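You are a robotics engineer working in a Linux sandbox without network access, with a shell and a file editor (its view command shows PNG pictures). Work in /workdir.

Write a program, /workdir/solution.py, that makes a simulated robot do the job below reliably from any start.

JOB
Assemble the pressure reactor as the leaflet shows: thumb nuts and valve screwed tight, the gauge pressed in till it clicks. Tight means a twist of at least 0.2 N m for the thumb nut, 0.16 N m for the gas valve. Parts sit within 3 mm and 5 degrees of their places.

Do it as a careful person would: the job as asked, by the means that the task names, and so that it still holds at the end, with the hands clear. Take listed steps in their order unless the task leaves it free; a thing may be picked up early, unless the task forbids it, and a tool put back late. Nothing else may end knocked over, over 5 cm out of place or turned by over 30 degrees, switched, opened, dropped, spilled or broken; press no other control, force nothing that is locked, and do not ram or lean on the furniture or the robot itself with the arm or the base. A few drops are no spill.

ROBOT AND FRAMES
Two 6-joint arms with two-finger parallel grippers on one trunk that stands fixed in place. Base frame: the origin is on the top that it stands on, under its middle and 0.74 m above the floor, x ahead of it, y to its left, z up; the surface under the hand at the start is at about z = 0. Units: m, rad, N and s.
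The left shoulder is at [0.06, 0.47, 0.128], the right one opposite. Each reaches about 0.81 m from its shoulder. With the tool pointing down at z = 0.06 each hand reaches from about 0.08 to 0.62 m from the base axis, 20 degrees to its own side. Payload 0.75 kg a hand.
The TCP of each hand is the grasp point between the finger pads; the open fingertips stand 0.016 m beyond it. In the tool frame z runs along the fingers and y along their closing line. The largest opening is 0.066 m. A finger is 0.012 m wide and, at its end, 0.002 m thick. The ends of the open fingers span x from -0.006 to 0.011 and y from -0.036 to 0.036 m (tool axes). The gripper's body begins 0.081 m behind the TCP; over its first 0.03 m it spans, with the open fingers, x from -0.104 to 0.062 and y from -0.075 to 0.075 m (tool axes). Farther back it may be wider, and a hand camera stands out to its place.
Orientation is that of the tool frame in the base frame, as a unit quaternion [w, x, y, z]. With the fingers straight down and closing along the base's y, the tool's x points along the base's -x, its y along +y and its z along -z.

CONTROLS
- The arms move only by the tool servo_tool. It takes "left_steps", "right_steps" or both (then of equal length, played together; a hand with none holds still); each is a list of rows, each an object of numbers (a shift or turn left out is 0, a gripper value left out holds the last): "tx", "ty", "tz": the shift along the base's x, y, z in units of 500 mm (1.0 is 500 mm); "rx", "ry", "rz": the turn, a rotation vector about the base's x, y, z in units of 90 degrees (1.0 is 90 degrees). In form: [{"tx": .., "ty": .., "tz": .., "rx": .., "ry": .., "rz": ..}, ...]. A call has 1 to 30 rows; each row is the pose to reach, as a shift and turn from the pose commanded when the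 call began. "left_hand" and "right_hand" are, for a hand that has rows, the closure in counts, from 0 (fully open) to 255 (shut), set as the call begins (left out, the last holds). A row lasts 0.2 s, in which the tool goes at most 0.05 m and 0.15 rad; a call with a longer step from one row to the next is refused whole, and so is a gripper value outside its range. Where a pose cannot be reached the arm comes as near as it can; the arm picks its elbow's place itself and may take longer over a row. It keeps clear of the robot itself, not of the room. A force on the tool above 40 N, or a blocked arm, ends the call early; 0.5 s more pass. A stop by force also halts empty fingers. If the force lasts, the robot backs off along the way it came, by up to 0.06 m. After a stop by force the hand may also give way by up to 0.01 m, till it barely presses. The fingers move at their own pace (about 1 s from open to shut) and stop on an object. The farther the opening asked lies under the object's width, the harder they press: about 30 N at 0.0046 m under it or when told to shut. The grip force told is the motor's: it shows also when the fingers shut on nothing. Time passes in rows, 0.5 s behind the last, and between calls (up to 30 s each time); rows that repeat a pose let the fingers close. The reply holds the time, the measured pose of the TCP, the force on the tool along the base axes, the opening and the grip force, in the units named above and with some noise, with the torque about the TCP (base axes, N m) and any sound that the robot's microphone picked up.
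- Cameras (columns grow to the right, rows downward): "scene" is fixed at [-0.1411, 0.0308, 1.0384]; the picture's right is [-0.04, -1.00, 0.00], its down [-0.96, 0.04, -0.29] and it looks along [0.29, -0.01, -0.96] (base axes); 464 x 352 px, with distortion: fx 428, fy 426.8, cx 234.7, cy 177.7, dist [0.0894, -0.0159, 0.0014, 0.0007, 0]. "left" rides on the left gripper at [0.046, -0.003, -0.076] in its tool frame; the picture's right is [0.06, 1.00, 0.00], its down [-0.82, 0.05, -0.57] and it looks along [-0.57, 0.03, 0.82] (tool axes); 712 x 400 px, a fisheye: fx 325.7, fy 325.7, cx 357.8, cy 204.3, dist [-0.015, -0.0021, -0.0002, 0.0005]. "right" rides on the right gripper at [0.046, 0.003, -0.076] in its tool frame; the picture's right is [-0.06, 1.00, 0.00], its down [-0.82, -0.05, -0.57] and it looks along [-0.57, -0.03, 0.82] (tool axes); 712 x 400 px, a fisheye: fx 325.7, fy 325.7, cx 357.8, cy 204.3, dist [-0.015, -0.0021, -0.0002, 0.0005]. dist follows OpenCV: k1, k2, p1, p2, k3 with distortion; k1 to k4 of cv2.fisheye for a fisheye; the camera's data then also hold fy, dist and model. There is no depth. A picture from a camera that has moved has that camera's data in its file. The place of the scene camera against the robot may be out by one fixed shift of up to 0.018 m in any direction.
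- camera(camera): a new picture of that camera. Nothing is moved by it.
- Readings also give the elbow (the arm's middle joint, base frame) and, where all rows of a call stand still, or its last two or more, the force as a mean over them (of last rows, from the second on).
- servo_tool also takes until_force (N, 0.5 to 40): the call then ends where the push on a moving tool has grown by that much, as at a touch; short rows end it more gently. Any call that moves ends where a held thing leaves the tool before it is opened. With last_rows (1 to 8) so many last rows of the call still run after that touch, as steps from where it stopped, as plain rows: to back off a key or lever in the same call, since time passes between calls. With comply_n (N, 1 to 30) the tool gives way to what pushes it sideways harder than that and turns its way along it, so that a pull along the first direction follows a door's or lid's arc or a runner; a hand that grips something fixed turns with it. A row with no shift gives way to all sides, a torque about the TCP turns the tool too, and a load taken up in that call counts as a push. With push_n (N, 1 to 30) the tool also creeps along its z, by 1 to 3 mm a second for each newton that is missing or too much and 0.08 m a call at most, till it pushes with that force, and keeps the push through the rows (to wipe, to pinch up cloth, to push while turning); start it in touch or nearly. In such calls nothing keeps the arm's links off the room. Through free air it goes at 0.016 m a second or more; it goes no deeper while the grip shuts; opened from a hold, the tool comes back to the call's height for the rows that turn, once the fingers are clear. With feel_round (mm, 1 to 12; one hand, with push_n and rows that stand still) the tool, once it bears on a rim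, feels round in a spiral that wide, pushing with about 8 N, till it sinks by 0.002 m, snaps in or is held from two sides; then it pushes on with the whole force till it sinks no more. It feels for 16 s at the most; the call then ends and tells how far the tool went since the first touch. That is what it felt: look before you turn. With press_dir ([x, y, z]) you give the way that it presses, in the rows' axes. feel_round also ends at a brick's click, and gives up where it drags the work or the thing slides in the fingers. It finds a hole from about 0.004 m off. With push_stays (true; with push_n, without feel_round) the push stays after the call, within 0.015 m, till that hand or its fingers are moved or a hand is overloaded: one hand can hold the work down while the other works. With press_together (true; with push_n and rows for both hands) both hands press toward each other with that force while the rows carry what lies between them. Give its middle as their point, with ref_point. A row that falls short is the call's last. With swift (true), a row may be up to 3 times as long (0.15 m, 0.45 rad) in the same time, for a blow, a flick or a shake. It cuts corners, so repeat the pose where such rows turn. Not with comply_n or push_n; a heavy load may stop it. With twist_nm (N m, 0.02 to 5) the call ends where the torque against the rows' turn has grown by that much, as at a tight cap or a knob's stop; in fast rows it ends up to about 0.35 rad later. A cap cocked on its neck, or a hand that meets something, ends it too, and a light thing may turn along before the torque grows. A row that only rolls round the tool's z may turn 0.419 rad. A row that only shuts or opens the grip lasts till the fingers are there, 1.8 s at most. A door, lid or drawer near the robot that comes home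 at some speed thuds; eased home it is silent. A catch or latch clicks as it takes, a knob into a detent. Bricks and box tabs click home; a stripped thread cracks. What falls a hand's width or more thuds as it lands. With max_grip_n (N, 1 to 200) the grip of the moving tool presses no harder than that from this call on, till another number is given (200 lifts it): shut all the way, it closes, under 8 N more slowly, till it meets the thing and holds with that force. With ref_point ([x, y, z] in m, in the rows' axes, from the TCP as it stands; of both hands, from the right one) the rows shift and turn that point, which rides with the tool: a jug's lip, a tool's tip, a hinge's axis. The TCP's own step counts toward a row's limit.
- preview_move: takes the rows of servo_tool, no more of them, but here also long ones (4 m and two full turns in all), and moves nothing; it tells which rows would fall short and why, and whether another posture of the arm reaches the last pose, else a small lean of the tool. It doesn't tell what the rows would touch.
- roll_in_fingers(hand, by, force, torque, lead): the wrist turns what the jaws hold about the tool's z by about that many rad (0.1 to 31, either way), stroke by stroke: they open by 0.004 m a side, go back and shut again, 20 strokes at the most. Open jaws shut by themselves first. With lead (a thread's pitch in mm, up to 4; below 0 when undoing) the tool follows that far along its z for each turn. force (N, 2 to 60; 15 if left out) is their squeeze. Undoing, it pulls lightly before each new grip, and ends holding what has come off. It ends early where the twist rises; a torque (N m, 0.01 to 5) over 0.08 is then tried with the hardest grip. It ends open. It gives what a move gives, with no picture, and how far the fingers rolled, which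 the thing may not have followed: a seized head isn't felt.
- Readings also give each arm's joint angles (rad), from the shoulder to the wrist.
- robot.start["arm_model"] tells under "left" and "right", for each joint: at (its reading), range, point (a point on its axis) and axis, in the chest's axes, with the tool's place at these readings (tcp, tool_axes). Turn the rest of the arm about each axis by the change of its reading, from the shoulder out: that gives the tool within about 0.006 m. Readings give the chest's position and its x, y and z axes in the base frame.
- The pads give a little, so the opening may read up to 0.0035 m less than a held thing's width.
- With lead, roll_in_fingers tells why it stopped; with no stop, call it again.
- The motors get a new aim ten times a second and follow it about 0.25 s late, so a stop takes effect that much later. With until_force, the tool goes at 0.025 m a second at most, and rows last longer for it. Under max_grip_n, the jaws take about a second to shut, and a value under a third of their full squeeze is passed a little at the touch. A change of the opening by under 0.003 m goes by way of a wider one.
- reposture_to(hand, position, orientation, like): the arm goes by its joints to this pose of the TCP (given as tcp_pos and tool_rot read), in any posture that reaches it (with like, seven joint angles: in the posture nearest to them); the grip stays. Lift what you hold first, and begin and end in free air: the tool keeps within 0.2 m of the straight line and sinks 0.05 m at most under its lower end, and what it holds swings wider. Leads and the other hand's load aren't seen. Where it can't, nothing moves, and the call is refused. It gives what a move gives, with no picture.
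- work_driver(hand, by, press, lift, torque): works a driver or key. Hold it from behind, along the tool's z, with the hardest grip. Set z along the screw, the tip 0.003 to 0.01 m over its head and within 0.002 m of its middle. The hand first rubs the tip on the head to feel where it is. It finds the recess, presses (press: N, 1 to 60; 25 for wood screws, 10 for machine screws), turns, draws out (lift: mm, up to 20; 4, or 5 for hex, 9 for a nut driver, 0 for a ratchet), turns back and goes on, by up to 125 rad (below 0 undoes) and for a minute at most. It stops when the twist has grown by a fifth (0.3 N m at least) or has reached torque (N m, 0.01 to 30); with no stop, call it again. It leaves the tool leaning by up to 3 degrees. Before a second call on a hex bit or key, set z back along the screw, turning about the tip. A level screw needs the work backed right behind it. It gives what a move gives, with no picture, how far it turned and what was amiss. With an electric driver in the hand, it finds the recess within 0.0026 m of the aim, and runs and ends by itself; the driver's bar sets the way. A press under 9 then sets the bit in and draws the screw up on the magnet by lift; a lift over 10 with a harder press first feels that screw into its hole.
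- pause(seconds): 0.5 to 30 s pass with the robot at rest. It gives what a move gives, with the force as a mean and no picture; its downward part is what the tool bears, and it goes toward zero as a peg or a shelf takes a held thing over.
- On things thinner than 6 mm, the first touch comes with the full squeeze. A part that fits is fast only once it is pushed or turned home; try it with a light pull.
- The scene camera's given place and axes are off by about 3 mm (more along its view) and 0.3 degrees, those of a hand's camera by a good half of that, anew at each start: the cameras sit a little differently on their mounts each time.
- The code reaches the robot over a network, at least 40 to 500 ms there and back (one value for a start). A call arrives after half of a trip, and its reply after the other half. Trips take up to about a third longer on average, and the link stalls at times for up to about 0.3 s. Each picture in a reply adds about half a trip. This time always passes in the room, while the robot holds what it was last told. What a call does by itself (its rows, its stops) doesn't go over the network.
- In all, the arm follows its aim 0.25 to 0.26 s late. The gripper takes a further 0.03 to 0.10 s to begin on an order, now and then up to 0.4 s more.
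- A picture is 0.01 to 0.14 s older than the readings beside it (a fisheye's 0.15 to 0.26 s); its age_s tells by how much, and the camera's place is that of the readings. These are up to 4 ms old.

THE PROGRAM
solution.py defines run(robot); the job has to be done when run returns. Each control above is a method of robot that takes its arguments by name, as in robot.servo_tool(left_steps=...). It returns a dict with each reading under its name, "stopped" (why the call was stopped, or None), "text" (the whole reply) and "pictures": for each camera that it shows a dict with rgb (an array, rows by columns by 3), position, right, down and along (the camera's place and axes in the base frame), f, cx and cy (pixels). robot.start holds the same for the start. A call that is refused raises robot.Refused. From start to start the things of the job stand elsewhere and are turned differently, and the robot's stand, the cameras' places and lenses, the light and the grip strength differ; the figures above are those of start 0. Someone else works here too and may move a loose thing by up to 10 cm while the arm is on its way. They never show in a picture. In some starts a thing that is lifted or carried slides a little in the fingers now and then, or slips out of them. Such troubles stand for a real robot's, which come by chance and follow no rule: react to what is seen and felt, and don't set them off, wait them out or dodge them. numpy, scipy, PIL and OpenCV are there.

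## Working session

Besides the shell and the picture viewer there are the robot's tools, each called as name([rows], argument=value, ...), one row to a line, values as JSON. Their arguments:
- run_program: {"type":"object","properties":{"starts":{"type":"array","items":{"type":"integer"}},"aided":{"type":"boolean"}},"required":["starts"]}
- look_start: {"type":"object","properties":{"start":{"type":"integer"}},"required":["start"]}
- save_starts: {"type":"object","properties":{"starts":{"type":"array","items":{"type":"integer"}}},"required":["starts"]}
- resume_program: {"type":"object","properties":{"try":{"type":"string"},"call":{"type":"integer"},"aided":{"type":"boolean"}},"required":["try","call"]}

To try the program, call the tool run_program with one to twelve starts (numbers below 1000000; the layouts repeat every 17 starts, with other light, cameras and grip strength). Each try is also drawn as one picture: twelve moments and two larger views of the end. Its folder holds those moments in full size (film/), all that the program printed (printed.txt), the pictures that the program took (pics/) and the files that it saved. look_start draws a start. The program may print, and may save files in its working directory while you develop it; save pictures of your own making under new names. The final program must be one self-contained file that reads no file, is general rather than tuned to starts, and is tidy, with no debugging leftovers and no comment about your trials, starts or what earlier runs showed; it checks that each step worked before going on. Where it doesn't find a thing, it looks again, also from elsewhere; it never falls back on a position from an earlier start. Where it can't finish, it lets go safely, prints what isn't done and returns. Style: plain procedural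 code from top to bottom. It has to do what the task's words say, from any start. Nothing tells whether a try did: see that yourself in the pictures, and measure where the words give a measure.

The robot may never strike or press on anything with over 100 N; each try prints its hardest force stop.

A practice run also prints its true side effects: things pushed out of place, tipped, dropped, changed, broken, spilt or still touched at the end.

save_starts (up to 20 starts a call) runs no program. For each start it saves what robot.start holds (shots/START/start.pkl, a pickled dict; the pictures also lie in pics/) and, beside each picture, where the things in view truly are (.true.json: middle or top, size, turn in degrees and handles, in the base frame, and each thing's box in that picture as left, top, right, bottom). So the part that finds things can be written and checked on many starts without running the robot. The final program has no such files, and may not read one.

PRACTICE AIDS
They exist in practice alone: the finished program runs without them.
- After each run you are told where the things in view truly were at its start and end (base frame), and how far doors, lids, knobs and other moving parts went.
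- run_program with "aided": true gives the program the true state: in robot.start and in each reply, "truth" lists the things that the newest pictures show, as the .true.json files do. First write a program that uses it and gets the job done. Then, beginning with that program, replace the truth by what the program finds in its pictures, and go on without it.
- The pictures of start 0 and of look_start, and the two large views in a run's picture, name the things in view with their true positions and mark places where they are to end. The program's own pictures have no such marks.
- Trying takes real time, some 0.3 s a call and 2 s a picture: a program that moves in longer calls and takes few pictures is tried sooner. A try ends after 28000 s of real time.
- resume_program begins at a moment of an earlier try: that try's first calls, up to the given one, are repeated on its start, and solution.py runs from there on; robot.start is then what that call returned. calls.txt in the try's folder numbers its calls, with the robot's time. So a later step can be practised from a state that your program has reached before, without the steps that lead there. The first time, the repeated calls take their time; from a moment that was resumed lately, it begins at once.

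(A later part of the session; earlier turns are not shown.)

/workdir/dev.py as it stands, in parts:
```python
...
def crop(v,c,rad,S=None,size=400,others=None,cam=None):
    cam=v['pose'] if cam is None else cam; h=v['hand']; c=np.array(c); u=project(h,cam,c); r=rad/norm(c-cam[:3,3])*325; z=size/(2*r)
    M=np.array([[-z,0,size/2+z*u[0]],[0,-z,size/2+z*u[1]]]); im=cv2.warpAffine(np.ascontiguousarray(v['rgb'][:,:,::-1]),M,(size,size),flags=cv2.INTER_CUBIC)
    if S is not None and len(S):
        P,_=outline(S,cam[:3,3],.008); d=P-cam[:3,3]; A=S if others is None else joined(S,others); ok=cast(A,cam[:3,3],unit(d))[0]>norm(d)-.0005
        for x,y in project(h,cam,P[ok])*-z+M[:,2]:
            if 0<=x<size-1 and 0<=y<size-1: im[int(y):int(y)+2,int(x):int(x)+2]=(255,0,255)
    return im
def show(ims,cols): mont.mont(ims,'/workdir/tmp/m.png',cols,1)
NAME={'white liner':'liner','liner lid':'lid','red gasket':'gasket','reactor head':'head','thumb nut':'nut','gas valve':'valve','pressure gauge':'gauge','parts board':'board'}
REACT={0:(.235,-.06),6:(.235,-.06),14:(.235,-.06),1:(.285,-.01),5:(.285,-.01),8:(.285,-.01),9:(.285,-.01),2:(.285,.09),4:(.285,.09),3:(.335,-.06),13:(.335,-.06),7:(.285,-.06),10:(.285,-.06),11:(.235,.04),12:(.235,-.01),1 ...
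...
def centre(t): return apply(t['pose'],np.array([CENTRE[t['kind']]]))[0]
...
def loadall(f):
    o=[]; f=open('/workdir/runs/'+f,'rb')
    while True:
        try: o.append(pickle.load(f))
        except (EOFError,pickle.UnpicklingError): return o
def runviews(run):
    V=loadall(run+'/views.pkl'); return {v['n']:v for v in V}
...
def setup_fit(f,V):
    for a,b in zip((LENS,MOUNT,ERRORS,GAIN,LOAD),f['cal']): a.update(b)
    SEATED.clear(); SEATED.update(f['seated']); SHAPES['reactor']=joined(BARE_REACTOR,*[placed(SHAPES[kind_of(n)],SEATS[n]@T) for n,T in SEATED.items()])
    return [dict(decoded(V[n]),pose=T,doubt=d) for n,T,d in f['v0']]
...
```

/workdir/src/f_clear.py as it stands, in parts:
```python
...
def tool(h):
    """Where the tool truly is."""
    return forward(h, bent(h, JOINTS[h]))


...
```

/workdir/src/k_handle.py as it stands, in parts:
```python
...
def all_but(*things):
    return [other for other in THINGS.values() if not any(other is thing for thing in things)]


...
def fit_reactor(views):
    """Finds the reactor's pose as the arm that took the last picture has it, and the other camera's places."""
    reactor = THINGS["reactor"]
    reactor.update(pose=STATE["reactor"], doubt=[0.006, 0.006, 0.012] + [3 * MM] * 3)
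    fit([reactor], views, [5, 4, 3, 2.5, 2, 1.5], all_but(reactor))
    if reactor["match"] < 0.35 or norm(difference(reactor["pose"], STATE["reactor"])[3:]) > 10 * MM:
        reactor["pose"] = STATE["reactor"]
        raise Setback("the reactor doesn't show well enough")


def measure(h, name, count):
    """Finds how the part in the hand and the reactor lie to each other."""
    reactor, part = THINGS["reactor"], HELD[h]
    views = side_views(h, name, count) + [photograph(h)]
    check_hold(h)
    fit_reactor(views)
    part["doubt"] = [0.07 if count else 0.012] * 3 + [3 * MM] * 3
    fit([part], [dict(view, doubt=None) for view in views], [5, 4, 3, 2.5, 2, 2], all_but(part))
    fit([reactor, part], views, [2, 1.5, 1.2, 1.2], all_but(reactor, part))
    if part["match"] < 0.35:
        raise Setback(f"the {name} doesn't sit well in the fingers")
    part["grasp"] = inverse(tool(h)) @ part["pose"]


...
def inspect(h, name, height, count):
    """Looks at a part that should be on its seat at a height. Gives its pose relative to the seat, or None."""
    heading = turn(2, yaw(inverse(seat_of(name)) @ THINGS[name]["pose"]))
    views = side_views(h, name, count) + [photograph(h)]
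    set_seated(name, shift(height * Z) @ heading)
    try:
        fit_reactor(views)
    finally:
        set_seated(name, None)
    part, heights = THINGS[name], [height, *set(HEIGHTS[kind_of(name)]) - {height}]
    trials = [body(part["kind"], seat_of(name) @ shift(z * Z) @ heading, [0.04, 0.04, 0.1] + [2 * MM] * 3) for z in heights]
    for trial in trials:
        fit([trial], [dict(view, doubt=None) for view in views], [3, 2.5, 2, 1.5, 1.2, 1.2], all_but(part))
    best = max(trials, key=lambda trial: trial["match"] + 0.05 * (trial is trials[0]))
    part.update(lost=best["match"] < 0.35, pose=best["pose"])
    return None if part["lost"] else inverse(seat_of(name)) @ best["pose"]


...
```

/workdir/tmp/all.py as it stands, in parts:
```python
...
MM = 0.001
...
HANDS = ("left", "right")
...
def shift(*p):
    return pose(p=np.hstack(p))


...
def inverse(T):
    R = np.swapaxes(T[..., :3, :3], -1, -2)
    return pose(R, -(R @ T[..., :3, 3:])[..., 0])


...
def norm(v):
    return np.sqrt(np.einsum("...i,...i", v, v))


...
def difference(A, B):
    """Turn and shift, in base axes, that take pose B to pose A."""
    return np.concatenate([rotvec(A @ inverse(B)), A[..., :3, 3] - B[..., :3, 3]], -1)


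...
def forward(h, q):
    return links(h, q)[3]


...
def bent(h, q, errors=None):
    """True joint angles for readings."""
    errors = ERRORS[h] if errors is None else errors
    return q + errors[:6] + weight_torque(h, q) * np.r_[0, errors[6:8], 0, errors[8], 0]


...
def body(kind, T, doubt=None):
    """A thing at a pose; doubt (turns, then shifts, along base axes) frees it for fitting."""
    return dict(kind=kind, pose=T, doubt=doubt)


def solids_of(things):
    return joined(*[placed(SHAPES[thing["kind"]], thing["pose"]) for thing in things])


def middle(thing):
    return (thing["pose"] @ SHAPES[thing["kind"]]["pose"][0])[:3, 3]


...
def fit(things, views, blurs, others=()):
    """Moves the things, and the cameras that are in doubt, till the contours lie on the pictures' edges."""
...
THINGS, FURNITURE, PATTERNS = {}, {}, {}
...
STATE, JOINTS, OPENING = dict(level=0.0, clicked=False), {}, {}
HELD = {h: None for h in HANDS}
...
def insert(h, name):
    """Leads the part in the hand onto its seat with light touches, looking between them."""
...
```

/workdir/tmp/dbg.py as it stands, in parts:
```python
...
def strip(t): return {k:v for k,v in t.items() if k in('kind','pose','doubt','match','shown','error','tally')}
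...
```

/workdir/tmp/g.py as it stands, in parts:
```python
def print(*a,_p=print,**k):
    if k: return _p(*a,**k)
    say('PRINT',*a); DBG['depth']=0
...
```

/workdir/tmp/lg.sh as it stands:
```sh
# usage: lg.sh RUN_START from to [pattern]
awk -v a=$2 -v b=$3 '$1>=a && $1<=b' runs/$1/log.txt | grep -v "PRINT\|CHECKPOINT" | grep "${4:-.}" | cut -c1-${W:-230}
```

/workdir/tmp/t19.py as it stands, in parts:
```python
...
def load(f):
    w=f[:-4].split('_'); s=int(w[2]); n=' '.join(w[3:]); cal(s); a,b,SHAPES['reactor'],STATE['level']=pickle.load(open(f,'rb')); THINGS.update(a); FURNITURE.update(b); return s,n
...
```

```bash
cd /workdir && W=260 sh tmp/lg.sh 038_start136 150 203 "fit#\|grip\|PLAN\|travel"; cat src/d_fit.py
```

```text
162 t321 c116   fit#32 [45, 46] reactor m0.56 n803 d[-0.4  0.4 -1.2] r[ 0.2 -0.7  0.2] e[0.2 0.3 0.1]
162 t321 c116   fit#33 [45, 46] gasket m0.62 n208 d[-0.6 -0.9 -1.3] r[-6.2  0.2  0. ] e[0.1 0.1 0.1]
162 t321 c116   fit#34 [45, 46] reactor m0.54 n796 d[ 0.  -0.6 -0.1] r[-0.3 -0.   0.1] e[0.2 0.3 0.1] gasket m0.60 n197 d[0.2 0.1 0.2] r[-1.7  1.  -0.1] e[0.1 0.1 0.1]
174 t332 c117   fit#35 [47, 48] reactor m0.54 n763 d[-1.3  2.7  0.9] r[ 0.8  0.1 -0.4] e[0.3 0.4 0.1]
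174 t332 c117   fit#36 [47, 48] gasket m0.52 n240 d[0.1 0.  0.1] r[-0.9  2.  -0. ] e[0.1 0.1 0.1]
174 t332 c117   fit#37 [47, 48] reactor m0.50 n762 d[-0.2  1.2  0.2] r[0.6 0.1 0.2] e[0.2 0.4 0.1] gasket m0.61 n175 d[ 0.  -0.6 -1.3] r[-2.3  0.9  0.1] e[0.1 0.1 0.2]
190 t346 c118   fit#38 [49, 50] reactor m0.50 n1077 d[ 1.6 -4.3 -5.3] r[-0.3 -0.5  0.7] e[0.2 0.3 0.1]
190 t346 c118   fit#39 [49, 50] gasket m0.43 n190 d[0.1 1.9 3.9] r[ 2.1 -3.2 -0.1] e[0.1 0.1 0.2]
190 t346 c119   fit#40 [49, 50] gasket m0.41 n271 d[-0.4  2.8 -2.8] r[-1.5 -1.7 -0.1] e[0.1 0.1 0.1]
190 t346 c119   fit#41 [49, 50] gasket m0.49 n211 d[-0.1  2.3  1.7] r[-9.  -5.1  0. ] e[0.1 0.1 0.2]
191 t350 c119   travel right [ 151.5 -209.6  167.3] [ 1.1 -1.8  2.3]
193 t354 c119   travel right [122.4 -91.9 180. ] [-2.1  0.2 -0.1]
195 t354 c120   fit#42 [51, 52, 53] reactor m0.51 n1498 d[ 1.2 -4.3 -4.7] r[-0.3 -0.4  0.5] e[0.2 0.3 0.1]
195 t354 c120   fit#43 [51, 52, 53] gasket m0.39 n265 d[-0.1  1.5  2.9] r[-0.3  0.5  0. ] e[0.1 0.1 0.2]
195 t354 c120   fit#44 [51, 52, 53] gasket m0.32 n371 d[-0.6  2.9 -1.9] r[ 1.  -3.8 -0.1] e[0.1 0.1 0.1]
195 t354 c121   fit#45 [51, 52, 53] gasket m0.40 n303 d[-0.4  2.5  3. ] r[ 0.4 -5.8  0.1] e[0.1 0.1 0.1]
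198 t358 c121   fit#46 [54, 55] reactor m0.53 n1036 d[ 1.4 -4.7 -5.4] r[-0.4 -0.5  0.6] e[0.2 0.3 0.1]
198 t358 c121   fit#47 [54, 55] gasket m0.51 n181 d[-0.   1.8  3. ] r[-0.9  0.1  0. ] e[0.1 0.1 0.2]
198 t358 c122   fit#48 [54, 55] gasket m0.41 n261 d[-0.3  2.6 -3.2] r[-1.1  0.7  0. ] e[0.1 0.1 0.2]
198 t358 c122   fit#49 [54, 55] gasket m0.53 n234 d[-0.7  2.5  4.4] r[-16.3  -4.4  -0.2] e[0.1 0.1 0.1]
199 t363 c122   travel right [ 151.  -208.5  163.3] [ 0.1 -0.1 -1.7]
201 t367 c122   travel right [122.2 -94.7 179.1] [-1.6 -2.4 -1.1]
203 t367 c123   fit#50 [56, 57, 58] reactor m0.48 n1516 d[ 1.3 -4.4 -5. ] r[-0.3 -0.4  0.4] e[0.2 0.3 0.1]
203 t367 c123   fit#51 [56, 57, 58] gasket m0.37 n266 d[-0.1  1.5  3. ] r[-0.9  0.   0. ] e[0.1 0.1 0.2]
203 t367 c123   fit#52 [56, 57, 58] gasket m0.32 n374 d[-0.6  2.9 -1.8] r[ 0.9 -2.5 -0.1] e[0.1 0.1 0.1]
203 t367 c123   fit#53 [56, 57, 58] gasket m0.41 n296 d[-0.4  2.5  2.4] r[ 2.  -4.6  0.1] e[0.1 0.1 0.1]
203 t367 c125 PLAN gasket right w 58.0 open 66.0 slant 0 at [233.  -58.6 114. ] relay None


# ---------------------------------------------------------------- fitting shapes to pictures

BENCH_COLOUR = np.array([112, 124, 128])
GAIN = {h: np.ones(3) for h in HANDS}


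def balance(views):
    """Sets each camera's gains so that the bench looks the same in all light."""
    grid = np.stack(np.meshgrid(np.arange(0.06, 0.36, 0.01), np.arange(-0.4, 0.4, 0.01), [0.0]), -1).reshape(-1, 3)
    for h in HANDS:
        colours = np.vstack([sample(view["rgb"], pixels[seen]) for view in views if view["hand"] == h
                             for pixels, seen in [sight(view, grid, robot_in(view))]])
        GAIN[h] = (BENCH_COLOUR / np.median(colours, 0)).astype(np.float32)


def sight(view, points, solids):
    """Where points lie in the picture, and whether they show there."""
    eye = view["pose"][:3, 3]
    pixels = project(view["hand"], view["pose"], points)
    seen = in_frame(view["hand"], pixels)
    seen[seen] = cast(solids, eye, unit(points[seen] - eye))[0] > norm(points[seen] - eye) - 0.4 * MM
    return pixels, seen


def colours_at(view, pixels):
    return sample(view["rgb"], pixels) * GAIN[view["hand"]]


def ramp(value, low, high):
    return np.clip((value - low) / (high - low), 0, 1)


def likeness(rgb):
    """How well balanced pixel colours pass for each of the materials."""
    r, g, b = np.moveaxis(np.log(rgb + 6), -1, 0)
    red = ramp(r - g, 0.3, 0.5) * ramp(r - b, 0.25, 0.5) * ramp(g - b - 0.8 * (r - g), 0.1, -0.2)
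    brass = ramp(g - b, 0.15, 0.4) * ramp(r - g, -0.15, -0.03) * (1 - red)
    green = ramp(g - r, 0.25, 0.45) * ramp(g - b, 0.12, 0.35)
    blue = ramp(b - r, 0.25, 0.45) * (1 - green)
    plain = 1 - np.maximum(np.maximum(red, brass), green)
    black = ramp(g, 4.5, 4.1) * plain * (1 - blue)
    white = ramp(b - r, 0.12, 0.075) * ramp(g, 4.0, 4.5) * plain
    return np.stack([plain * (1 - 0.7 * black), 0.3 + 0.7 * plain, white, black, brass, red, green, blue], -1)


def contour(view, shape, scene, spacing=0.011):
    """The edge points of a shape that show in a picture, with the materials on their two sides."""
    h, camera = view["hand"], view["pose"]
    points, tangents = outline(shape, camera[:3, 3], spacing)
    pixels, seen = sight(view, points, scene)
    points, pixels = points[seen], pixels[seen]
    along = unit(project(h, camera, points + 1e-5 * tangents[seen]) - pixels)
    beside = pixels[:, None] + np.array([[-1.5], [1.5]]) * (along[:, None, ::-1] * [-1, 1])
    met = cast(scene, camera[:3, 3], rays(h, beside).reshape(-1, 3) @ camera[:3, :3].T)[1].reshape(-1, 2)
    sides = np.append(scene["colour"], BENCH)[met]
    keep = (sides != BLACK).any(1)
    return points[keep], tangents[seen][keep], sides[keep], np.where(met[:, 0] == met[:, 1], 0.4, 1)[keep]


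def seek_edges(view, points, tangents, sides, blur):
    """For each contour point: its normal in the picture, the pixels to the best edge along it, and how good that is."""
    h, camera = view["hand"], view["pose"]
    pixels = project(h, camera, points)
    along = unit(project(h, camera, points + 1e-5 * tangents) - pixels)
    normal = along[:, ::-1] * [-1, 1]
    step = 0.5 if blur < 2 else 1.0
    k, reach = int(1 / step), np.ceil(2.2 * blur) + 2
    s = np.arange(-reach, reach + 0.1, step)
    rgb = colours_at(view, pixels[:, None, None] + s[:, None, None] * normal[:, None, None] + [[-1], [1]] * along[:, None, None]).mean(2)
    level = np.sqrt(rgb + 8)
    slope = norm(level[:, 3 * k:-k] - level[:, k:-3 * k])
    like, n = likeness(rgb), np.arange(len(points))
    before, after = like[n, :, sides[:, 0]], like[n, :, sides[:, 1]]
    change = (before[:, :-4 * k] - before[:, 4 * k:]) + (after[:, 4 * k:] - after[:, :-4 * k])
    fitting = (0.3 + 0.7 * before[:, :-4 * k] * after[:, 4 * k:]) * np.clip(1 + 0.5 * change, 0.3, 1.3)
    peak = (slope[:, 1:-1] >= slope[:, 2:]) & (slope[:, 1:-1] > slope[:, :-2])
    s = s[2 * k + 1:-2 * k - 1]
    merit = peak * (slope ** 2 / (slope ** 2 + 0.5) * fitting)[:, 1:-1] * np.exp(-0.5 * (s / blur) ** 2)
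    best = merit.argmax(1)
    a, b, c = (slope[n, best + d] for d in range(3))
    return normal, s[best] + step * np.clip(0.5 * (a - c) / (a - 2 * b + c - 1e-9), -0.5, 0.5), np.minimum(merit[n, best], 1)


def body(kind, T, doubt=None):
    """A thing at a pose; doubt (turns, then shifts, along base axes) frees it for fitting."""
    return dict(kind=kind, pose=T, doubt=doubt)


def solids_of(things):
    return joined(*[placed(SHAPES[thing["kind"]], thing["pose"]) for thing in things])


def middle(thing):
    return (thing["pose"] @ SHAPES[thing["kind"]]["pose"][0])[:3, 3]


def nudged(T, x, centre):
    return shift(centre) @ twist(x) @ shift(-centre) @ T


def pose_in(view, thing):
    """Where a thing was when a picture was taken: what a hand holds drifts with it."""
    return view["drift"] @ thing["pose"] if "drift" in view and "grasp" in thing else thing["pose"]


def fit(things, views, blurs, others=()):
    """Moves the things, and the cameras that are in doubt, till the contours lie on the pictures' edges."""
    items = [*things, *views]
    prior = np.concatenate([np.array(item.get("doubt") or [1e-7] * 6) ** -2 for item in items])
    moved = np.zeros(len(prior))
    for turn_number, blur in enumerate(blurs):
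        centres = [middle(thing) for thing in things] + [view["pose"][:3, 3] for view in views]
        if turn_number % 2 == 0:
            scene, contours = solids_of(others), []
            for v, view in enumerate(views):
                seen = [body(thing["kind"], pose_in(view, thing)) for thing in things]
                solids = joined(solids_of(seen), scene, robot_in(view))
                for t, thing in enumerate(seen):
                    points, tangents, sides, weight = contour(view, solids_of([thing]), solids)
                    if len(points):
                        contours.append((t, v, apply(inverse(thing["pose"]), points), tangents @ thing["pose"][:3, :3], sides, weight))
        H, g, score = np.diag(prior), -prior * moved, np.zeros((len(things), len(views), 2))
        for t, v, points, tangents, sides, weight in contours:
            T, view, c = pose_in(views[v], things[t]), views[v], len(things) + v
            points = apply(T, points)
            reach = blur * max(1, 0.22 / norm(points.mean(0) - centres[c]))
            normal, offset, merit = seek_edges(view, points, tangents @ T[:3, :3].T, sides, reach)
            pixels = project(view["hand"], view["pose"], points[:, None] + 1e-6 * np.eye(4, 3, -1))
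            rate = ((pixels[:, 1:] - pixels[:, :1]) * normal[:, None]).sum(-1) * 1e6
            J = np.c_[np.cross(points - centres[t], rate), rate, np.cross(rate, points - centres[c]), -rate]
            where = np.r_[6 * t:6 * t + 6, 6 * c:6 * c + 6]
            weighted = J.T * (merit * weight / (0.5 + 0.25 * reach) ** 2)
            H[np.ix_(where, where)] += weighted @ J
            g[where] += weighted @ offset
            score[t, v] = merit @ weight, weight.sum()
        x = np.linalg.solve(H, g)
        moved += x
        for item, step, centre in zip(items, x.reshape(-1, 6), centres):
            if item.get("kind") in ROUND_KINDS:
                step[:3] -= item["pose"][:3, 2] * (item["pose"][:3, 2] @ step[:3])
            item["pose"] = nudged(item["pose"], step, centre)
    spread = np.sqrt(np.diag(np.linalg.inv(H))).reshape(-1, 6)
    for thing, tally, error in zip(things, score, spread):
        thing.update(match=tally[:, 0].sum() / (tally[:, 1].sum() + 3), shown=tally[:, 1].sum(), error=error, tally=tally)
```

```bash
cd /workdir && cat > tmp/t27.py <<'E'
import sys; sys.path.insert(0,'/workdir')
from dev import *
run=sys.argv[1]; V=runviews(run); F=loadall(run+'/fits.pkl'); ims=[]
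for k in map(int,sys.argv[2:]):
    f=F[k]; views=setup_fit(f,V); S=solids_of(f['t1']); c=middle(f['t1'][-1])
    if f['t1'][-1]['kind']=='reactor': c=f['t1'][-1]['pose'][:3,3]+[0,0,.1]
    for v,T in zip(views,f['v1']): ims.append(crop(v,c,.09,S,420,cam=T))
show(ims,3)
E
python3 tmp/t27.py 038_start136 34 37 43
```

```text
(no output)
```

View /workdir/tmp/m.png

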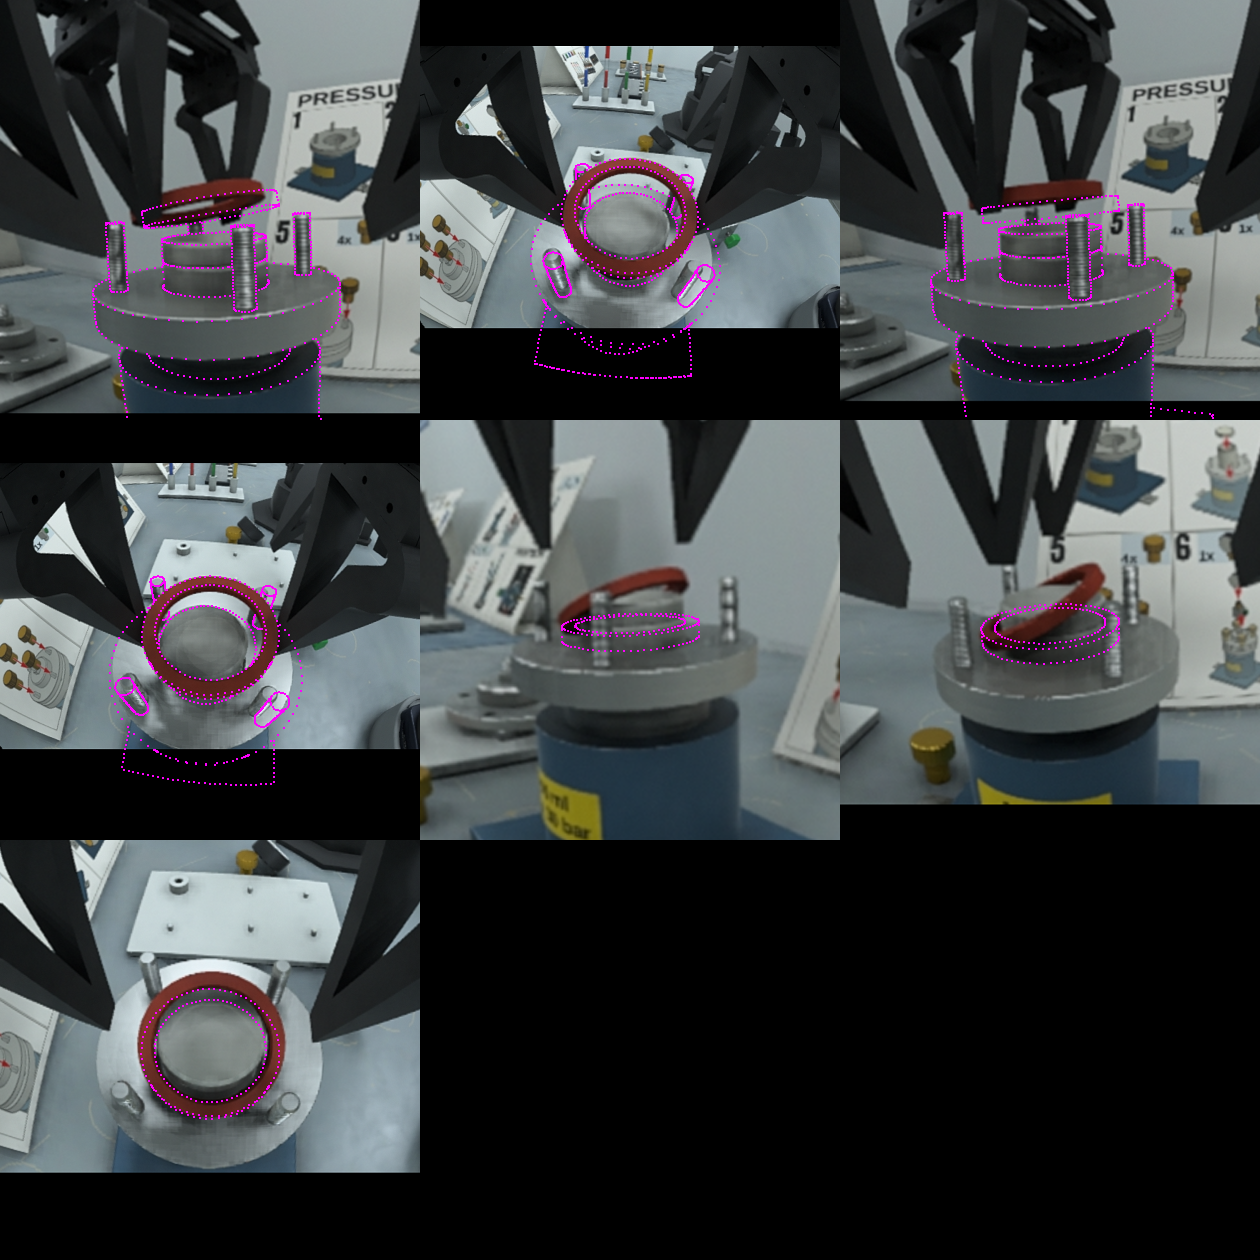

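```bash
cd /workdir && python3 - <<'E'
import re,glob,collections,numpy as np
M=collections.defaultdict(list)
for f in sorted(glob.glob('/workdir/runs/038_*/log.txt')):
    ms=[]
    for l in open(f):
        if 'fit#' in l:
            m=re.findall(r' (\w+) m(\d\.\d+) n',l)
            if m[0][0]=='reactor': ms=[]; rm=float(m[0][1])
            else: ms.append(float(m[0][1]))
        if 'INSPECT' in l:
            w=l.split('INSPECT ')[1]; k=[x for x in('nut','valve','gauge','lid','liner','gasket','head') if x in w.split('[')[0]][0]
            M[k].append((max(ms),rm,f[-11:-8],l.split()[0],w[:150].strip()))
for k,v in M.items():
    print(k,len(v),np.percentile([x[0] for x in v],[0,5,10,25,50,100]).round(2))
    for x in sorted(v)[:5]: print('    ',*x)
E
```

```text
liner 12 [0.61 0.62 0.64 0.69 0.72 0.8 ]
     0.61 0.67 135 86 liner [ 2.4  2.9 31.8] tilt 2.5 yaw -44.9 TRUE liner [0.235, -0.01, 0.078] yaw -150.0 tilt 0 z [0.032, 0.123]
     0.63 0.66 141 86 liner [ 0.2  2.2 31.8] tilt 1.5 yaw -30.0 TRUE liner [0.285, -0.01, 0.078] yaw -6.0 tilt 0 z [0.032, 0.123]
     0.69 0.68 137 107 liner [ 0.7  1.1 31.6] tilt 1.0 yaw 164.9 TRUE liner [0.285, -0.01, 0.078] yaw -134.0 tilt 0 z [0.032, 0.123]
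     0.69 0.68 142 81 liner [ 1.1  2.1 31.6] tilt 1.8 yaw -74.2 TRUE liner [0.235, -0.06, 0.078] yaw -157.0 tilt 0 z [0.032, 0.123]
     0.72 0.65 143 80 liner [ 1.   0.1 31.4] tilt 0.9 yaw -30.2 TRUE liner [0.285, -0.06, 0.078] yaw 131.0 tilt 0 z [0.032, 0.123]
lid 12 [0.56 0.63 0.68 0.72 0.75 0.86]
     0.56 0.64 141 115 lid [  0.    0.3 117. ] tilt 1.4 yaw 15.3 TRUE lid [0.285, -0.01, 0.125] yaw 112.0 tilt 0 z [0.117, 0.132]
     0.68 0.69 139 115 lid [ -0.1   0.1 116.9] tilt 1.2 yaw -105.0 TRUE lid [0.335, -0.06, 0.125] yaw -142.0 tilt 0 z [0.117, 0.132]
     0.7 0.7 136 123 lid [  0.1   0.2 116.9] tilt 0.8 yaw -60.6 TRUE lid [0.236, -0.06, 0.125] yaw 1.0 tilt 0 z [0.117, 0.132]
     0.72 0.7 132 126 lid [ -0.    0.3 116.7] tilt 1.7 yaw 164.9 TRUE lid [0.335, -0.06, 0.125] yaw -101.0 tilt 0 z [0.117, 0.132]
     0.74 0.7 133 116 lid [  0.3  -0.  116.8] tilt 1.6 yaw -104.7 TRUE lid [0.235, -0.06, 0.125] yaw -2.0 tilt 0 z [0.117, 0.132]
gasket 18 [0.4  0.41 0.42 0.57 0.8  0.89]
     0.4 0.51 136 195 gasket [ -0.1   1.5 115. ] tilt 0.6 yaw 15.1 TRUE gasket [0.234, -0.055, 0.129] yaw -67.0 tilt 28 z [0.11, 0.147]
     0.41 0.48 136 203 gasket [ -0.1   1.4 115.1] tilt 0.9 yaw 15.1 TRUE gasket [0.234, -0.055, 0.129] yaw -67.0 tilt 28 z [0.11, 0.147]
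     0.43 0.52 143 175 gasket [ -0.2  -3.7 130.5] tilt 2.8 yaw 45.2 TRUE gasket [0.284, -0.061, 0.127] yaw -75.0 tilt 23 z [0.108, 0.146]
     0.49 0.5 136 190 gasket [  0.2   1.8 121.7] tilt 10.3 yaw 15.1 TRUE gasket [0.234, -0.055, 0.129] yaw -67.0 tilt 28 z [0.11, 0.147]
     0.53 0.53 136 198 gasket [ -0.    1.7 115. ] tilt 1.0 yaw 15.1 TRUE gasket [0.234, -0.055, 0.129] yaw -67.0 tilt 28 z [0.11, 0.147]
head 12 [0.71 0.72 0.72 0.74 0.75 0.83]
     0.71 0.7 133 185 head [  0.1   0.1 118.3] tilt 0.2 yaw -178.9 TRUE head [0.235, -0.06, 0.139] yaw 0.0 tilt 0 z [0.118, 0.16]
     0.72 0.7 142 231 head [ -0.3   0.3 118.3] tilt 0.1 yaw 89.9 TRUE head [0.234, -0.059, 0.139] yaw 0.0 tilt 0 z [0.118, 0.16]
     0.74 0.71 136 285 head [  0.1   0.1 118.2] tilt 0.1 yaw 90.1 TRUE head [0.235, -0.059, 0.139] yaw 0.0 tilt 0 z [0.118, 0.16]
     0.74 0.71 141 181 head [  0.1   0.  118.2] tilt 0.2 yaw -90.5 TRUE head [0.285, -0.01, 0.139] yaw 180.0 tilt 0 z [0.118, 0.16]
     0.74 0.72 137 215 head [  0.    0.2 118.3] tilt 0.2 yaw 89.7 TRUE head [0.284, -0.009, 0.139] yaw 0.0 tilt 0 z [0.118, 0.16]
nut 85 [0.05 0.72 0.73 0.78 0.81 0.92]
     0.05 0.71 139 454 fourth nut None TRUE fourth nut [0.306, -0.089, 0.15] yaw 126.0 tilt 0 z [0.134, 0.165]
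     0.16 0.63 139 460 fourth nut None TRUE fourth nut [0.306, -0.089, 0.15] yaw 126.0 tilt 0 z [0.134, 0.165]
     0.7 0.7 139 586 fourth nut [  0.5   0.2 134.1] tilt 1.0 yaw -90.1 TRUE fourth nut [0.306, -0.031, 0.15] yaw -145.0 tilt 0 z [0.134, 0.165]
     0.71 0.73 140 395 third nut [ -0.3  -0.6 134.3] tilt 1.9 yaw 30.0 TRUE third nut [0.314, 0.061, 0.15] yaw -95.0 tilt 0 z [0.134, 0.165]
     0.72 0.74 141 281 second nut [  0.4  -0.4 134.6] tilt 1.4 yaw 15.0 TRUE second nut [0.256, -0.039, 0.15] yaw 33.0 tilt 0 z [0.134, 0.165]
valve 24 [0.67 0.68 0.7  0.72 0.74 0.84]
     0.67 0.73 138 434 valve [ -0.6   0.2 154.2] tilt 0.8 yaw 60.0 TRUE valve [0.289, 0.097, 0.185] yaw 59.0 tilt 0 z [0.155, 0.215]
     0.68 0.77 139 622 valve [ -0.4   0.1 154.2] tilt 0.5 yaw -15.3 TRUE valve [0.343, -0.062, 0.185] yaw -15.0 tilt 0 z [0.155, 0.215]
     0.7 0.72 135 767 valve [ -0.5  -0.1 154.3] tilt 0.4 yaw -76.0 TRUE valve [0.236, -0.018, 0.185] yaw -77.0 tilt 0 z [0.155, 0.215]
     0.7 0.76 132 773 valve [ -0.6  -0.1 154.4] tilt 0.5 yaw -74.6 TRUE valve [0.336, -0.068, 0.185] yaw -75.0 tilt 0 z [0.155, 0.215]
     0.7 0.77 140 640 valve [ -0.2   0.1 154.2] tilt 0.3 yaw -58.6 TRUE valve [0.288, 0.083, 0.185] yaw -61.0 tilt 0 z [0.155, 0.215]
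gauge 8 [0.64 0.7  0.76 0.83 0.84 0.92]
     0.64 0.73 141 705 gauge [  0.6   0.7 197.9] tilt 0.9 yaw 176.4 TRUE gauge [0.286, -0.009, 0.236] yaw -94.0 tilt 0 z [0.198, 0.273]
     0.81 0.81 135 868 gauge [ -0.   -0.1 198.1] tilt 0.1 yaw 180.0 TRUE gauge [0.234, -0.01, 0.236] yaw -90.0 tilt 0 z [0.198, 0.273]
     0.84 0.76 134 916 gauge [  0.2  -1.7 198.2] tilt 1.8 yaw 179.4 TRUE gauge [0.334, -0.01, 0.236] yaw -91.0 tilt 0 z [0.198, 0.273]
     0.84 0.8 142 637 gauge [  0.    0.1 198.1] tilt 0.2 yaw -180.0 TRUE gauge [0.235, -0.06, 0.236] yaw -90.0 tilt 0 z [0.198, 0.273]
     0.85 0.75 138 573 gauge [  0.1   0.6 197.8] tilt 0.7 yaw -178.9 TRUE gauge [0.285, 0.09, 0.236] yaw -89.0 tilt 0 z [0.198, 0.273]
```

```bash
cd /workdir && cat > tmp/t28.py <<'E'
import sys; sys.path.insert(0,'/workdir')
from dev import *
out=[]
AROUND=np.vstack([np.zeros(3),6*MM*np.eye(3),-6*MM*np.eye(3)])
for run in sys.argv[2:]:
    V=runviews(run); F=loadall(run+'/fits.pkl'); t0=time.process_time()
    for k,f in enumerate(F):
        if [t['kind'] for t in f['t0']]!=['reactor'] or f['call']<50 or (k%3 and f['call']>330): continue
        views=setup_fit(f,V); A=f['t0'][0]['pose']
        for j,v in enumerate(views):
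            T=[body('reactor',shift(o)@A,[.006,.006,.012]+[3*MM]*3) for o in AROUND]
            for t in T: fit([t],[dict(v,doubt=None)],[5,4,3,2.5,2,1.5],f['others'])
            out.append((run,k,j==len(views)-1,v['hand'],[(t['match'],difference(t['pose'],A)[3:]) for t in T]))
    print(run,len(out),time.process_time()-t0,flush=True)
pickle.dump(out,open('tmp/o28_%s.pkl'%sys.argv[1],'wb'))
E
export OMP_NUM_THREADS=1 OPENBLAS_NUM_THREADS=1; (python3 tmp/t28.py a 038_start136 038_start132 038_start141 038_start134 &  python3 tmp/t28.py b 038_start133 038_start143 038_start137 038_start138; wait)
```

```text
038_start136 66 93.851092908
038_start133 71 119.711911091
038_start132 131 91.257482694
038_start143 125 69.840609525
038_start141 186 81.02628162300002
038_start137 189 89.191937854
038_start134 244 87.352732672
038_start138 255 102.70116373299999
```

```bash
cd /workdir && cat > tmp/t29.py <<'E'
import pickle,numpy as np
np.set_printoptions(precision=1,suppress=True,linewidth=200)
O=[x for k in 'ab' for x in pickle.load(open('tmp/o28_%s.pkl'%k,'rb'))]
for own in(True,False):
    S=[o for o in O if o[2]==own]
    best=np.array([max(m for m,d in o[4]) for o in S]); first=np.array([o[4][0][0] for o in S])
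    dist=np.array([np.linalg.norm(max(o[4],key=lambda x:x[0])[1]-o[4][0][1]) for o in S]); off=np.array([np.linalg.norm(max(o[4],key=lambda x:x[0])[1]) for o in S])
    print(own,len(S),'best',np.percentile(best,[0,5,25,50,100])*100,'gain',np.percentile(best-first,[50,90,95,99,100])*100,'off',np.percentile(off,[50,90,99,100])*1e3)
    for i in np.argsort(first-best)[:10]: print('  ',S[i][:4],'%.2f %.2f'%(first[i],best[i]),S[i][4][0][1]*1e3,max(S[i][4],key=lambda x:x[0])[1]*1e3,[round(m,2) for m,d in S[i][4]])
E
python3 tmp/t29.py | sed 's/np.float64//g'
```

```text
True 230 best [ 0.  51.1 71.4 76.6 90.8] gain [ 0.3  1.7  5.3 21.6 32.9] off [1.8 4.6 8.4 9.9]
   ('038_start137', 41, True, 'left') 0.00 0.33 [0. 0. 0.] [ 1.8  5.  -0.2] [(0.0), (0.06), (0.33), (0.07), (0.27), (0.05), (0.02)]
   ('038_start136', 35, True, 'left') 0.52 0.83 [-1.1  2.7  0.6] [ 1.4 -5.6 -6. ] [(0.52), (0.51), (0.51), (0.49), (0.5), (0.83), (0.51)]
   ('038_start136', 32, True, 'left') 0.54 0.76 [-0.   0.1 -1.4] [ 1.1 -6.2 -5.6] [(0.54), (0.52), (0.49), (0.48), (0.45), (0.76), (0.49)]
   ('038_start141', 38, True, 'left') 0.00 0.21 [0. 0. 0.] [-4.2 -1.8 -0.1] [(0.0), (0.16), (0.13), (0.2), (0.21), (0.0), (0.0)]
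   ('038_start136', 29, True, 'left') 0.49 0.66 [ 0.2  1.1 -0.7] [ 1.1 -8.1 -5.6] [(0.49), (0.58), (0.52), (0.49), (0.45), (0.66), (0.53)]
   ('038_start141', 41, True, 'left') 0.11 0.28 [ 0.6 -0.  -0.1] [ 1.1  1.1 -1. ] [(0.11), (0.18), (0.28), (0.16), (0.05), (0.18), (0.19)]
   ('038_start136', 26, True, 'left') 0.53 0.69 [-0.7  3.7  0.9] [ 1.7 -4.6 -5.9] [(0.53), (0.49), (0.51), (0.47), (0.43), (0.69), (0.52)]
   ('038_start136', 68, True, 'left') 0.13 0.27 [-2.2 -0.9 -0. ] [ 0.7 -5.4  0. ] [(0.13), (0.1), (0.26), (0.14), (0.06), (0.27), (0.0)]
   ('038_start138', 41, True, 'left') 0.43 0.55 [-0.6 -0.  -1. ] [-0.9  4.5 -1.1] [(0.43), (0.46), (0.55), (0.42), (0.42), (0.44), (0.43)]
   ('038_start137', 44, True, 'left') 0.26 0.32 [ 0.6  1.  -0. ] [ 0.3 -0.1  6.1] [(0.26), (0.25), (0.25), (0.32), (0.21), (0.12), (0.17)]
False 269 best [ 0.  47.7 57.1 64.2 86.4] gain [0.1 0.5 0.7 3.  6. ] off [1.6 3.5 6.2 8.5]
   ('038_start143', 29, False, 'left') 0.17 0.23 [-0.6 -0.4  0. ] [-1.3 -0.9 -6. ] [(0.17), (0.08), (0.03), (0.0), (0.0), (0.0), (0.23)]
   ('038_start141', 75, False, 'left') 0.79 0.83 [-0.9 -1.9  0.6] [ 0.9 -4.1 -2.4] [(0.79), (0.8), (0.79), (0.79), (0.79), (0.82), (0.83)]
   ('038_start132', 147, False, 'left') 0.80 0.84 [-1.5 -1.3 -0.7] [-3.2  0.4  1.3] [(0.8), (0.79), (0.8), (0.82), (0.84), (0.79), (0.8)]
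   ('038_start137', 114, False, 'right') 0.84 0.86 [-0.2  0.5 -0.2] [ 1.2  2.  -2.1] [(0.84), (0.86), (0.84), (0.84), (0.83), (0.84), (0.85)]
   ('038_start143', 33, False, 'left') 0.46 0.47 [0.4 0.4 2.2] [0.9 1.1 3.2] [(0.46), (0.37), (0.45), (0.47), (0.32), (0.47), (0.32)]
   ('038_start136', 50, False, 'right') 0.46 0.47 [ 1.4 -0.3 -2.3] [ 2.5  0.1 -3.2] [(0.46), (0.44), (0.38), (0.31), (0.47), (0.34), (0.47)]
   ('038_start141', 38, False, 'right') 0.55 0.56 [-0.7 -1.  -0.1] [-0.1 -0.8 -0.5] [(0.55), (0.54), (0.43), (0.52), (0.55), (0.35), (0.56)]
   ('038_start133', 85, False, 'left') 0.68 0.69 [ 1.4 -0.9 -0.9] [ 1.3 -0.8 -0.8] [(0.68), (0.69), (0.68), (0.69), (0.69), (0.68), (0.64)]
   ('038_start136', 144, False, 'left') 0.75 0.76 [ 0.4 -4.8 -2.2] [ 0.4 -4.7 -2.1] [(0.75), (0.76), (0.76), (0.74), (0.74), (0.75), (0.47)]
   ('038_start134', 55, False, 'left') 0.67 0.68 [1.  3.2 0.1] [0.9 3.4 0.1] [(0.67), (0.68), (0.67), (0.36), (0.66), (0.67), (0.66)]
```

```bash
cd /workdir && python3 - <<'E'
s=open('src/d_fit.py').read()
s+='''

def fit_widely(thing, views, blurs, others, offsets=AROUND):
    """Fits a thing; while it matches poorly also from shifted guesses, of which a clearly better one is kept."""
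    best, cameras = None, views
    for offset in offsets:
        trial = dict(thing, pose=shift(offset) @ thing["pose"])
        moved = [dict(view, pose=shift(offset * bool(view.get("doubt"))) @ view["pose"]) for view in views]
        fit([trial], moved, blurs, others)
        if best is None or trial["match"] > best["match"] + 0.04:
            best, cameras = trial, moved
        if best["match"] > 0.63:
            break
    for item, fitted in zip([thing, *views], [best, *cameras]):
        item.update(fitted)
'''
s=s.replace('''GAIN = {h: np.ones(3) for h in HANDS}
''','''GAIN = {h: np.ones(3) for h in HANDS}
AROUND = 6 * MM * np.vstack([np.zeros(3), -np.eye(3), np.eye(3)])
''')
open('src/d_fit.py','w').write(s)
s=open('src/k_handle.py').read()
s=s.replace('''    fit([reactor], views, [5, 4, 3, 2.5, 2, 1.5], all_but(reactor))
    if reactor["match"] < 0.35 or norm(difference(reactor["pose"], STATE["reactor"])[3:]) > 10 * MM:''','''    fit_widely(reactor, views, [5, 4, 3, 2.5, 2, 1.5], all_but(reactor))
    if reactor["match"] < 0.35 or norm(difference(reactor["pose"], STATE["reactor"])[3:]) > 16 * MM:''')
s=s.replace('''    fit([part], [dict(view, doubt=None) for view in views], [5, 4, 3, 2.5, 2, 2], all_but(part))
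    fit([reactor, part]''','''    sunk = np.vstack([AROUND, np.outer([-12, -18], Z) * MM])
    fit_widely(part, [dict(view, doubt=None) for view in views], [5, 4, 3, 2.5, 2, 2], all_but(part), sunk[:9 if count else 1])
    fit([reactor, part]''')
s=s.replace('''    part.update(lost=best["match"] < 0.35, pose=best["pose"])''','''    part.update(lost=best["match"] < (0.5 if count else 0.6), pose=best["pose"])''')
open('src/k_handle.py','w').write(s)
E
cat > tmp/t30.py <<'E'
# replays recorded measure() calls with the current code and compares with the truth
import sys; sys.path.insert(0,'/workdir')
import dev
from dev import *
W={v:k for k,v in NAME.items()}; E=[]
for run in sys.argv[1:]:
    V=runviews(run); F=loadall(run+'/fits.pkl'); s=int(run.split('start')[1])
    for k,f in enumerate(F):
        if len(f['t0'])!=2 or f['t0'][0]['kind']!='reactor' or f['call']<50: continue
        a,b=F[k-2],F[k-1]; views=setup_fit(a,V); h=views[-1]['hand']; kind=b['t0'][0]['kind']
        JOINTS.update(views[-1]['q'])
        for v in views[:-1]: v['drift']=forward(h,bent(h,v['q'][h]))@inverse(tool(h))
        THINGS.clear(); THINGS.update({i:t for i,t in enumerate(b['others']) if t['kind']!='reactor'}); STATE['reactor']=a['t0'][0]['pose']; THINGS['reactor']=body('reactor',STATE['reactor'])
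        part=THINGS['p']=HELD[h]=dict(body(kind,b['t0'][0]['pose']),grasp=None,width=0); count=2*(b['t0'][0]['doubt'][0]>.05)
        dev.side_views=lambda *x:views[:-1]; dev.photograph=lambda h:views[-1]; dev.check_hold=lambda h:0; t0=time.process_time()
        try: measure(h,'p',count)
        except Setback as e: print(run,k,e)
        c=centre(part); T=[t for t in views[-1]['truth'] if t['name']==W[kind]]
        if not T: continue
        tr=min((np.array(t['centre']) for t in T),key=lambda x:norm(x-c))-np.r_[REACT[s%17],0]
        rel=lambda R,p:(R[:3,:3].T@(centre(p)-R[:3,3]-R[:3,2]*.12)+.12*Z)
        new,old=rel(THINGS['reactor']['pose'],part)-tr,rel(f['t1'][0]['pose'],f['t1'][1])-tr
        E.append((norm(new[:2]),norm(old[:2]),time.process_time()-t0))
        if max(norm(new[:2]),norm(old[:2]))>.0017 or max(abs(new[2]),abs(old[2]))>.0025: print(run,k,kind,count,len(views),'old',old*1e3,'%.2f'%f['t1'][1]['match'],'new',new*1e3,'%.2f %.2f'%(part['match'],THINGS['reactor']['match']),flush=True)
E=np.array(E); print(len(E),np.percentile(E[:,:2],[50,90,99],0).T*1e3,E[:,2].mean())
E
export OMP_NUM_THREADS=1 OPENBLAS_NUM_THREADS=1; (python3 tmp/t30.py 038_start13{2,3,4,5,6,7} &  python3 tmp/t30.py 038_start{138,139,140,141,142,143}; wait) 2>&1 | tail -50
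```

```text
038_start132 43 head 0 2 old [2.33 1.19 1.86] 0.69 new [2.69 0.55 2.1 ] 0.71 0.58
038_start138 31 gasket 0 2 old [-0.4  -0.12  2.5 ] 0.79 new [-0.39 -0.15  2.05] 0.79 0.60
038_start132 138 valve 0 2 old [0.86 1.   3.26] 0.69 new [0.94 0.93 2.63] 0.70 0.77
038_start138 127 gauge 0 2 old [ 0.05  2.66 -0.18] 0.78 new [ 0.67  2.65 -0.1 ] 0.77 0.70
038_start138 130 gauge 0 2 old [0.1  2.57 0.02] 0.81 new [ 0.98  1.82 -0.11] 0.79 0.69
038_start138 133 gauge 0 2 old [-0.19  2.81 -0.72] 0.83 new [ 0.12  3.2  -0.73] 0.81 0.68
038_start134 43 head 0 2 old [ 1.35  0.34 -3.09] 0.78 new [ 1.45  0.84 -2.74] 0.78 0.56
038_start139 141 gauge 0 2 old [2.31 0.05 1.15] 0.87 new [ 2.02 -0.08  0.95] 0.88 0.72
038_start140 4 liner 2 3 old [ 0.01 -0.1   2.36] 0.62 new [0.43 0.02 2.63] 0.62 0.63
038_start140 19 lid 0 2 old [-0.49  0.45  4.57] 0.50 new [-0.29  1.19  1.41] 0.60 0.68
038_start140 43 head 0 2 old [ 0.31 -0.65  2.63] 0.71 new [ 0.53 -0.19  2.06] 0.71 0.54
038_start135 40 head 2 3 old [-0.7  -0.61  0.15] 0.67 new [-1.63 -0.49  0.19] 0.66 0.51
038_start140 136 gauge 0 2 old [2.74 0.59 1.15] 0.78 new [2.91 0.56 1.2 ] 0.77 0.71
038_start140 139 gauge 2 3 old [ 1.94  0.29 11.02] 0.30 new [ 0.75  0.39 -0.28] 0.86 0.72
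038_start140 142 gauge 2 3 old [ 3.22  0.32 11.51] 0.31 new [1.3  0.32 0.36] 0.84 0.73
038_start140 145 gauge 2 3 old [ 2.5   0.77 11.49] 0.31 new [1.43 0.8  0.4 ] 0.83 0.72
038_start140 148 gauge 2 3 old [ 2.54  0.84 11.42] 0.31 new [1.79 0.81 0.33] 0.83 0.72
038_start136 28 gasket 2 3 old [ 1.06 -5.81 -1.86] 0.46 new [ 0.09 -0.56  0.6 ] 0.86 0.59
038_start136 31 gasket 0 2 old [ 1.37 -6.91 -1.13] 0.51 new [-0.03 -0.82  0.27] 0.82 0.66
038_start140 151 gauge 2 3 old [ 3.11 -0.29 11.25] 0.29 new [ 2.44 -0.2   0.39] 0.83 0.70
038_start136 34 gasket 0 2 old [ 2.57 -4.92 -1.49] 0.60 new [-0.23 -0.28  2.29] 0.72 0.65
038_start136 37 gasket 0 2 old [ 2.07 -6.31 -5.23] 0.61 new [-0.12 -0.33  3.23] 0.74 0.66
038_start136 70 head 2 3 old [ 1.44 -2.1  -0.07] 0.52 new [ 1.22 -2.25  0.11] 0.52 0.52
120 [[0.68 1.35 2.4 ]
 [0.71 1.4  6.5 ]] 1.637501133308333
038_start143 158 gauge 0 2 old [ 1.64 -2.05  1.74] 0.85 new [ 1.33 -1.39  0.34] 0.85 0.70
136 [[0.68 1.32 2.88]
 [0.73 1.3  3.01]] 1.7375424528308832
```

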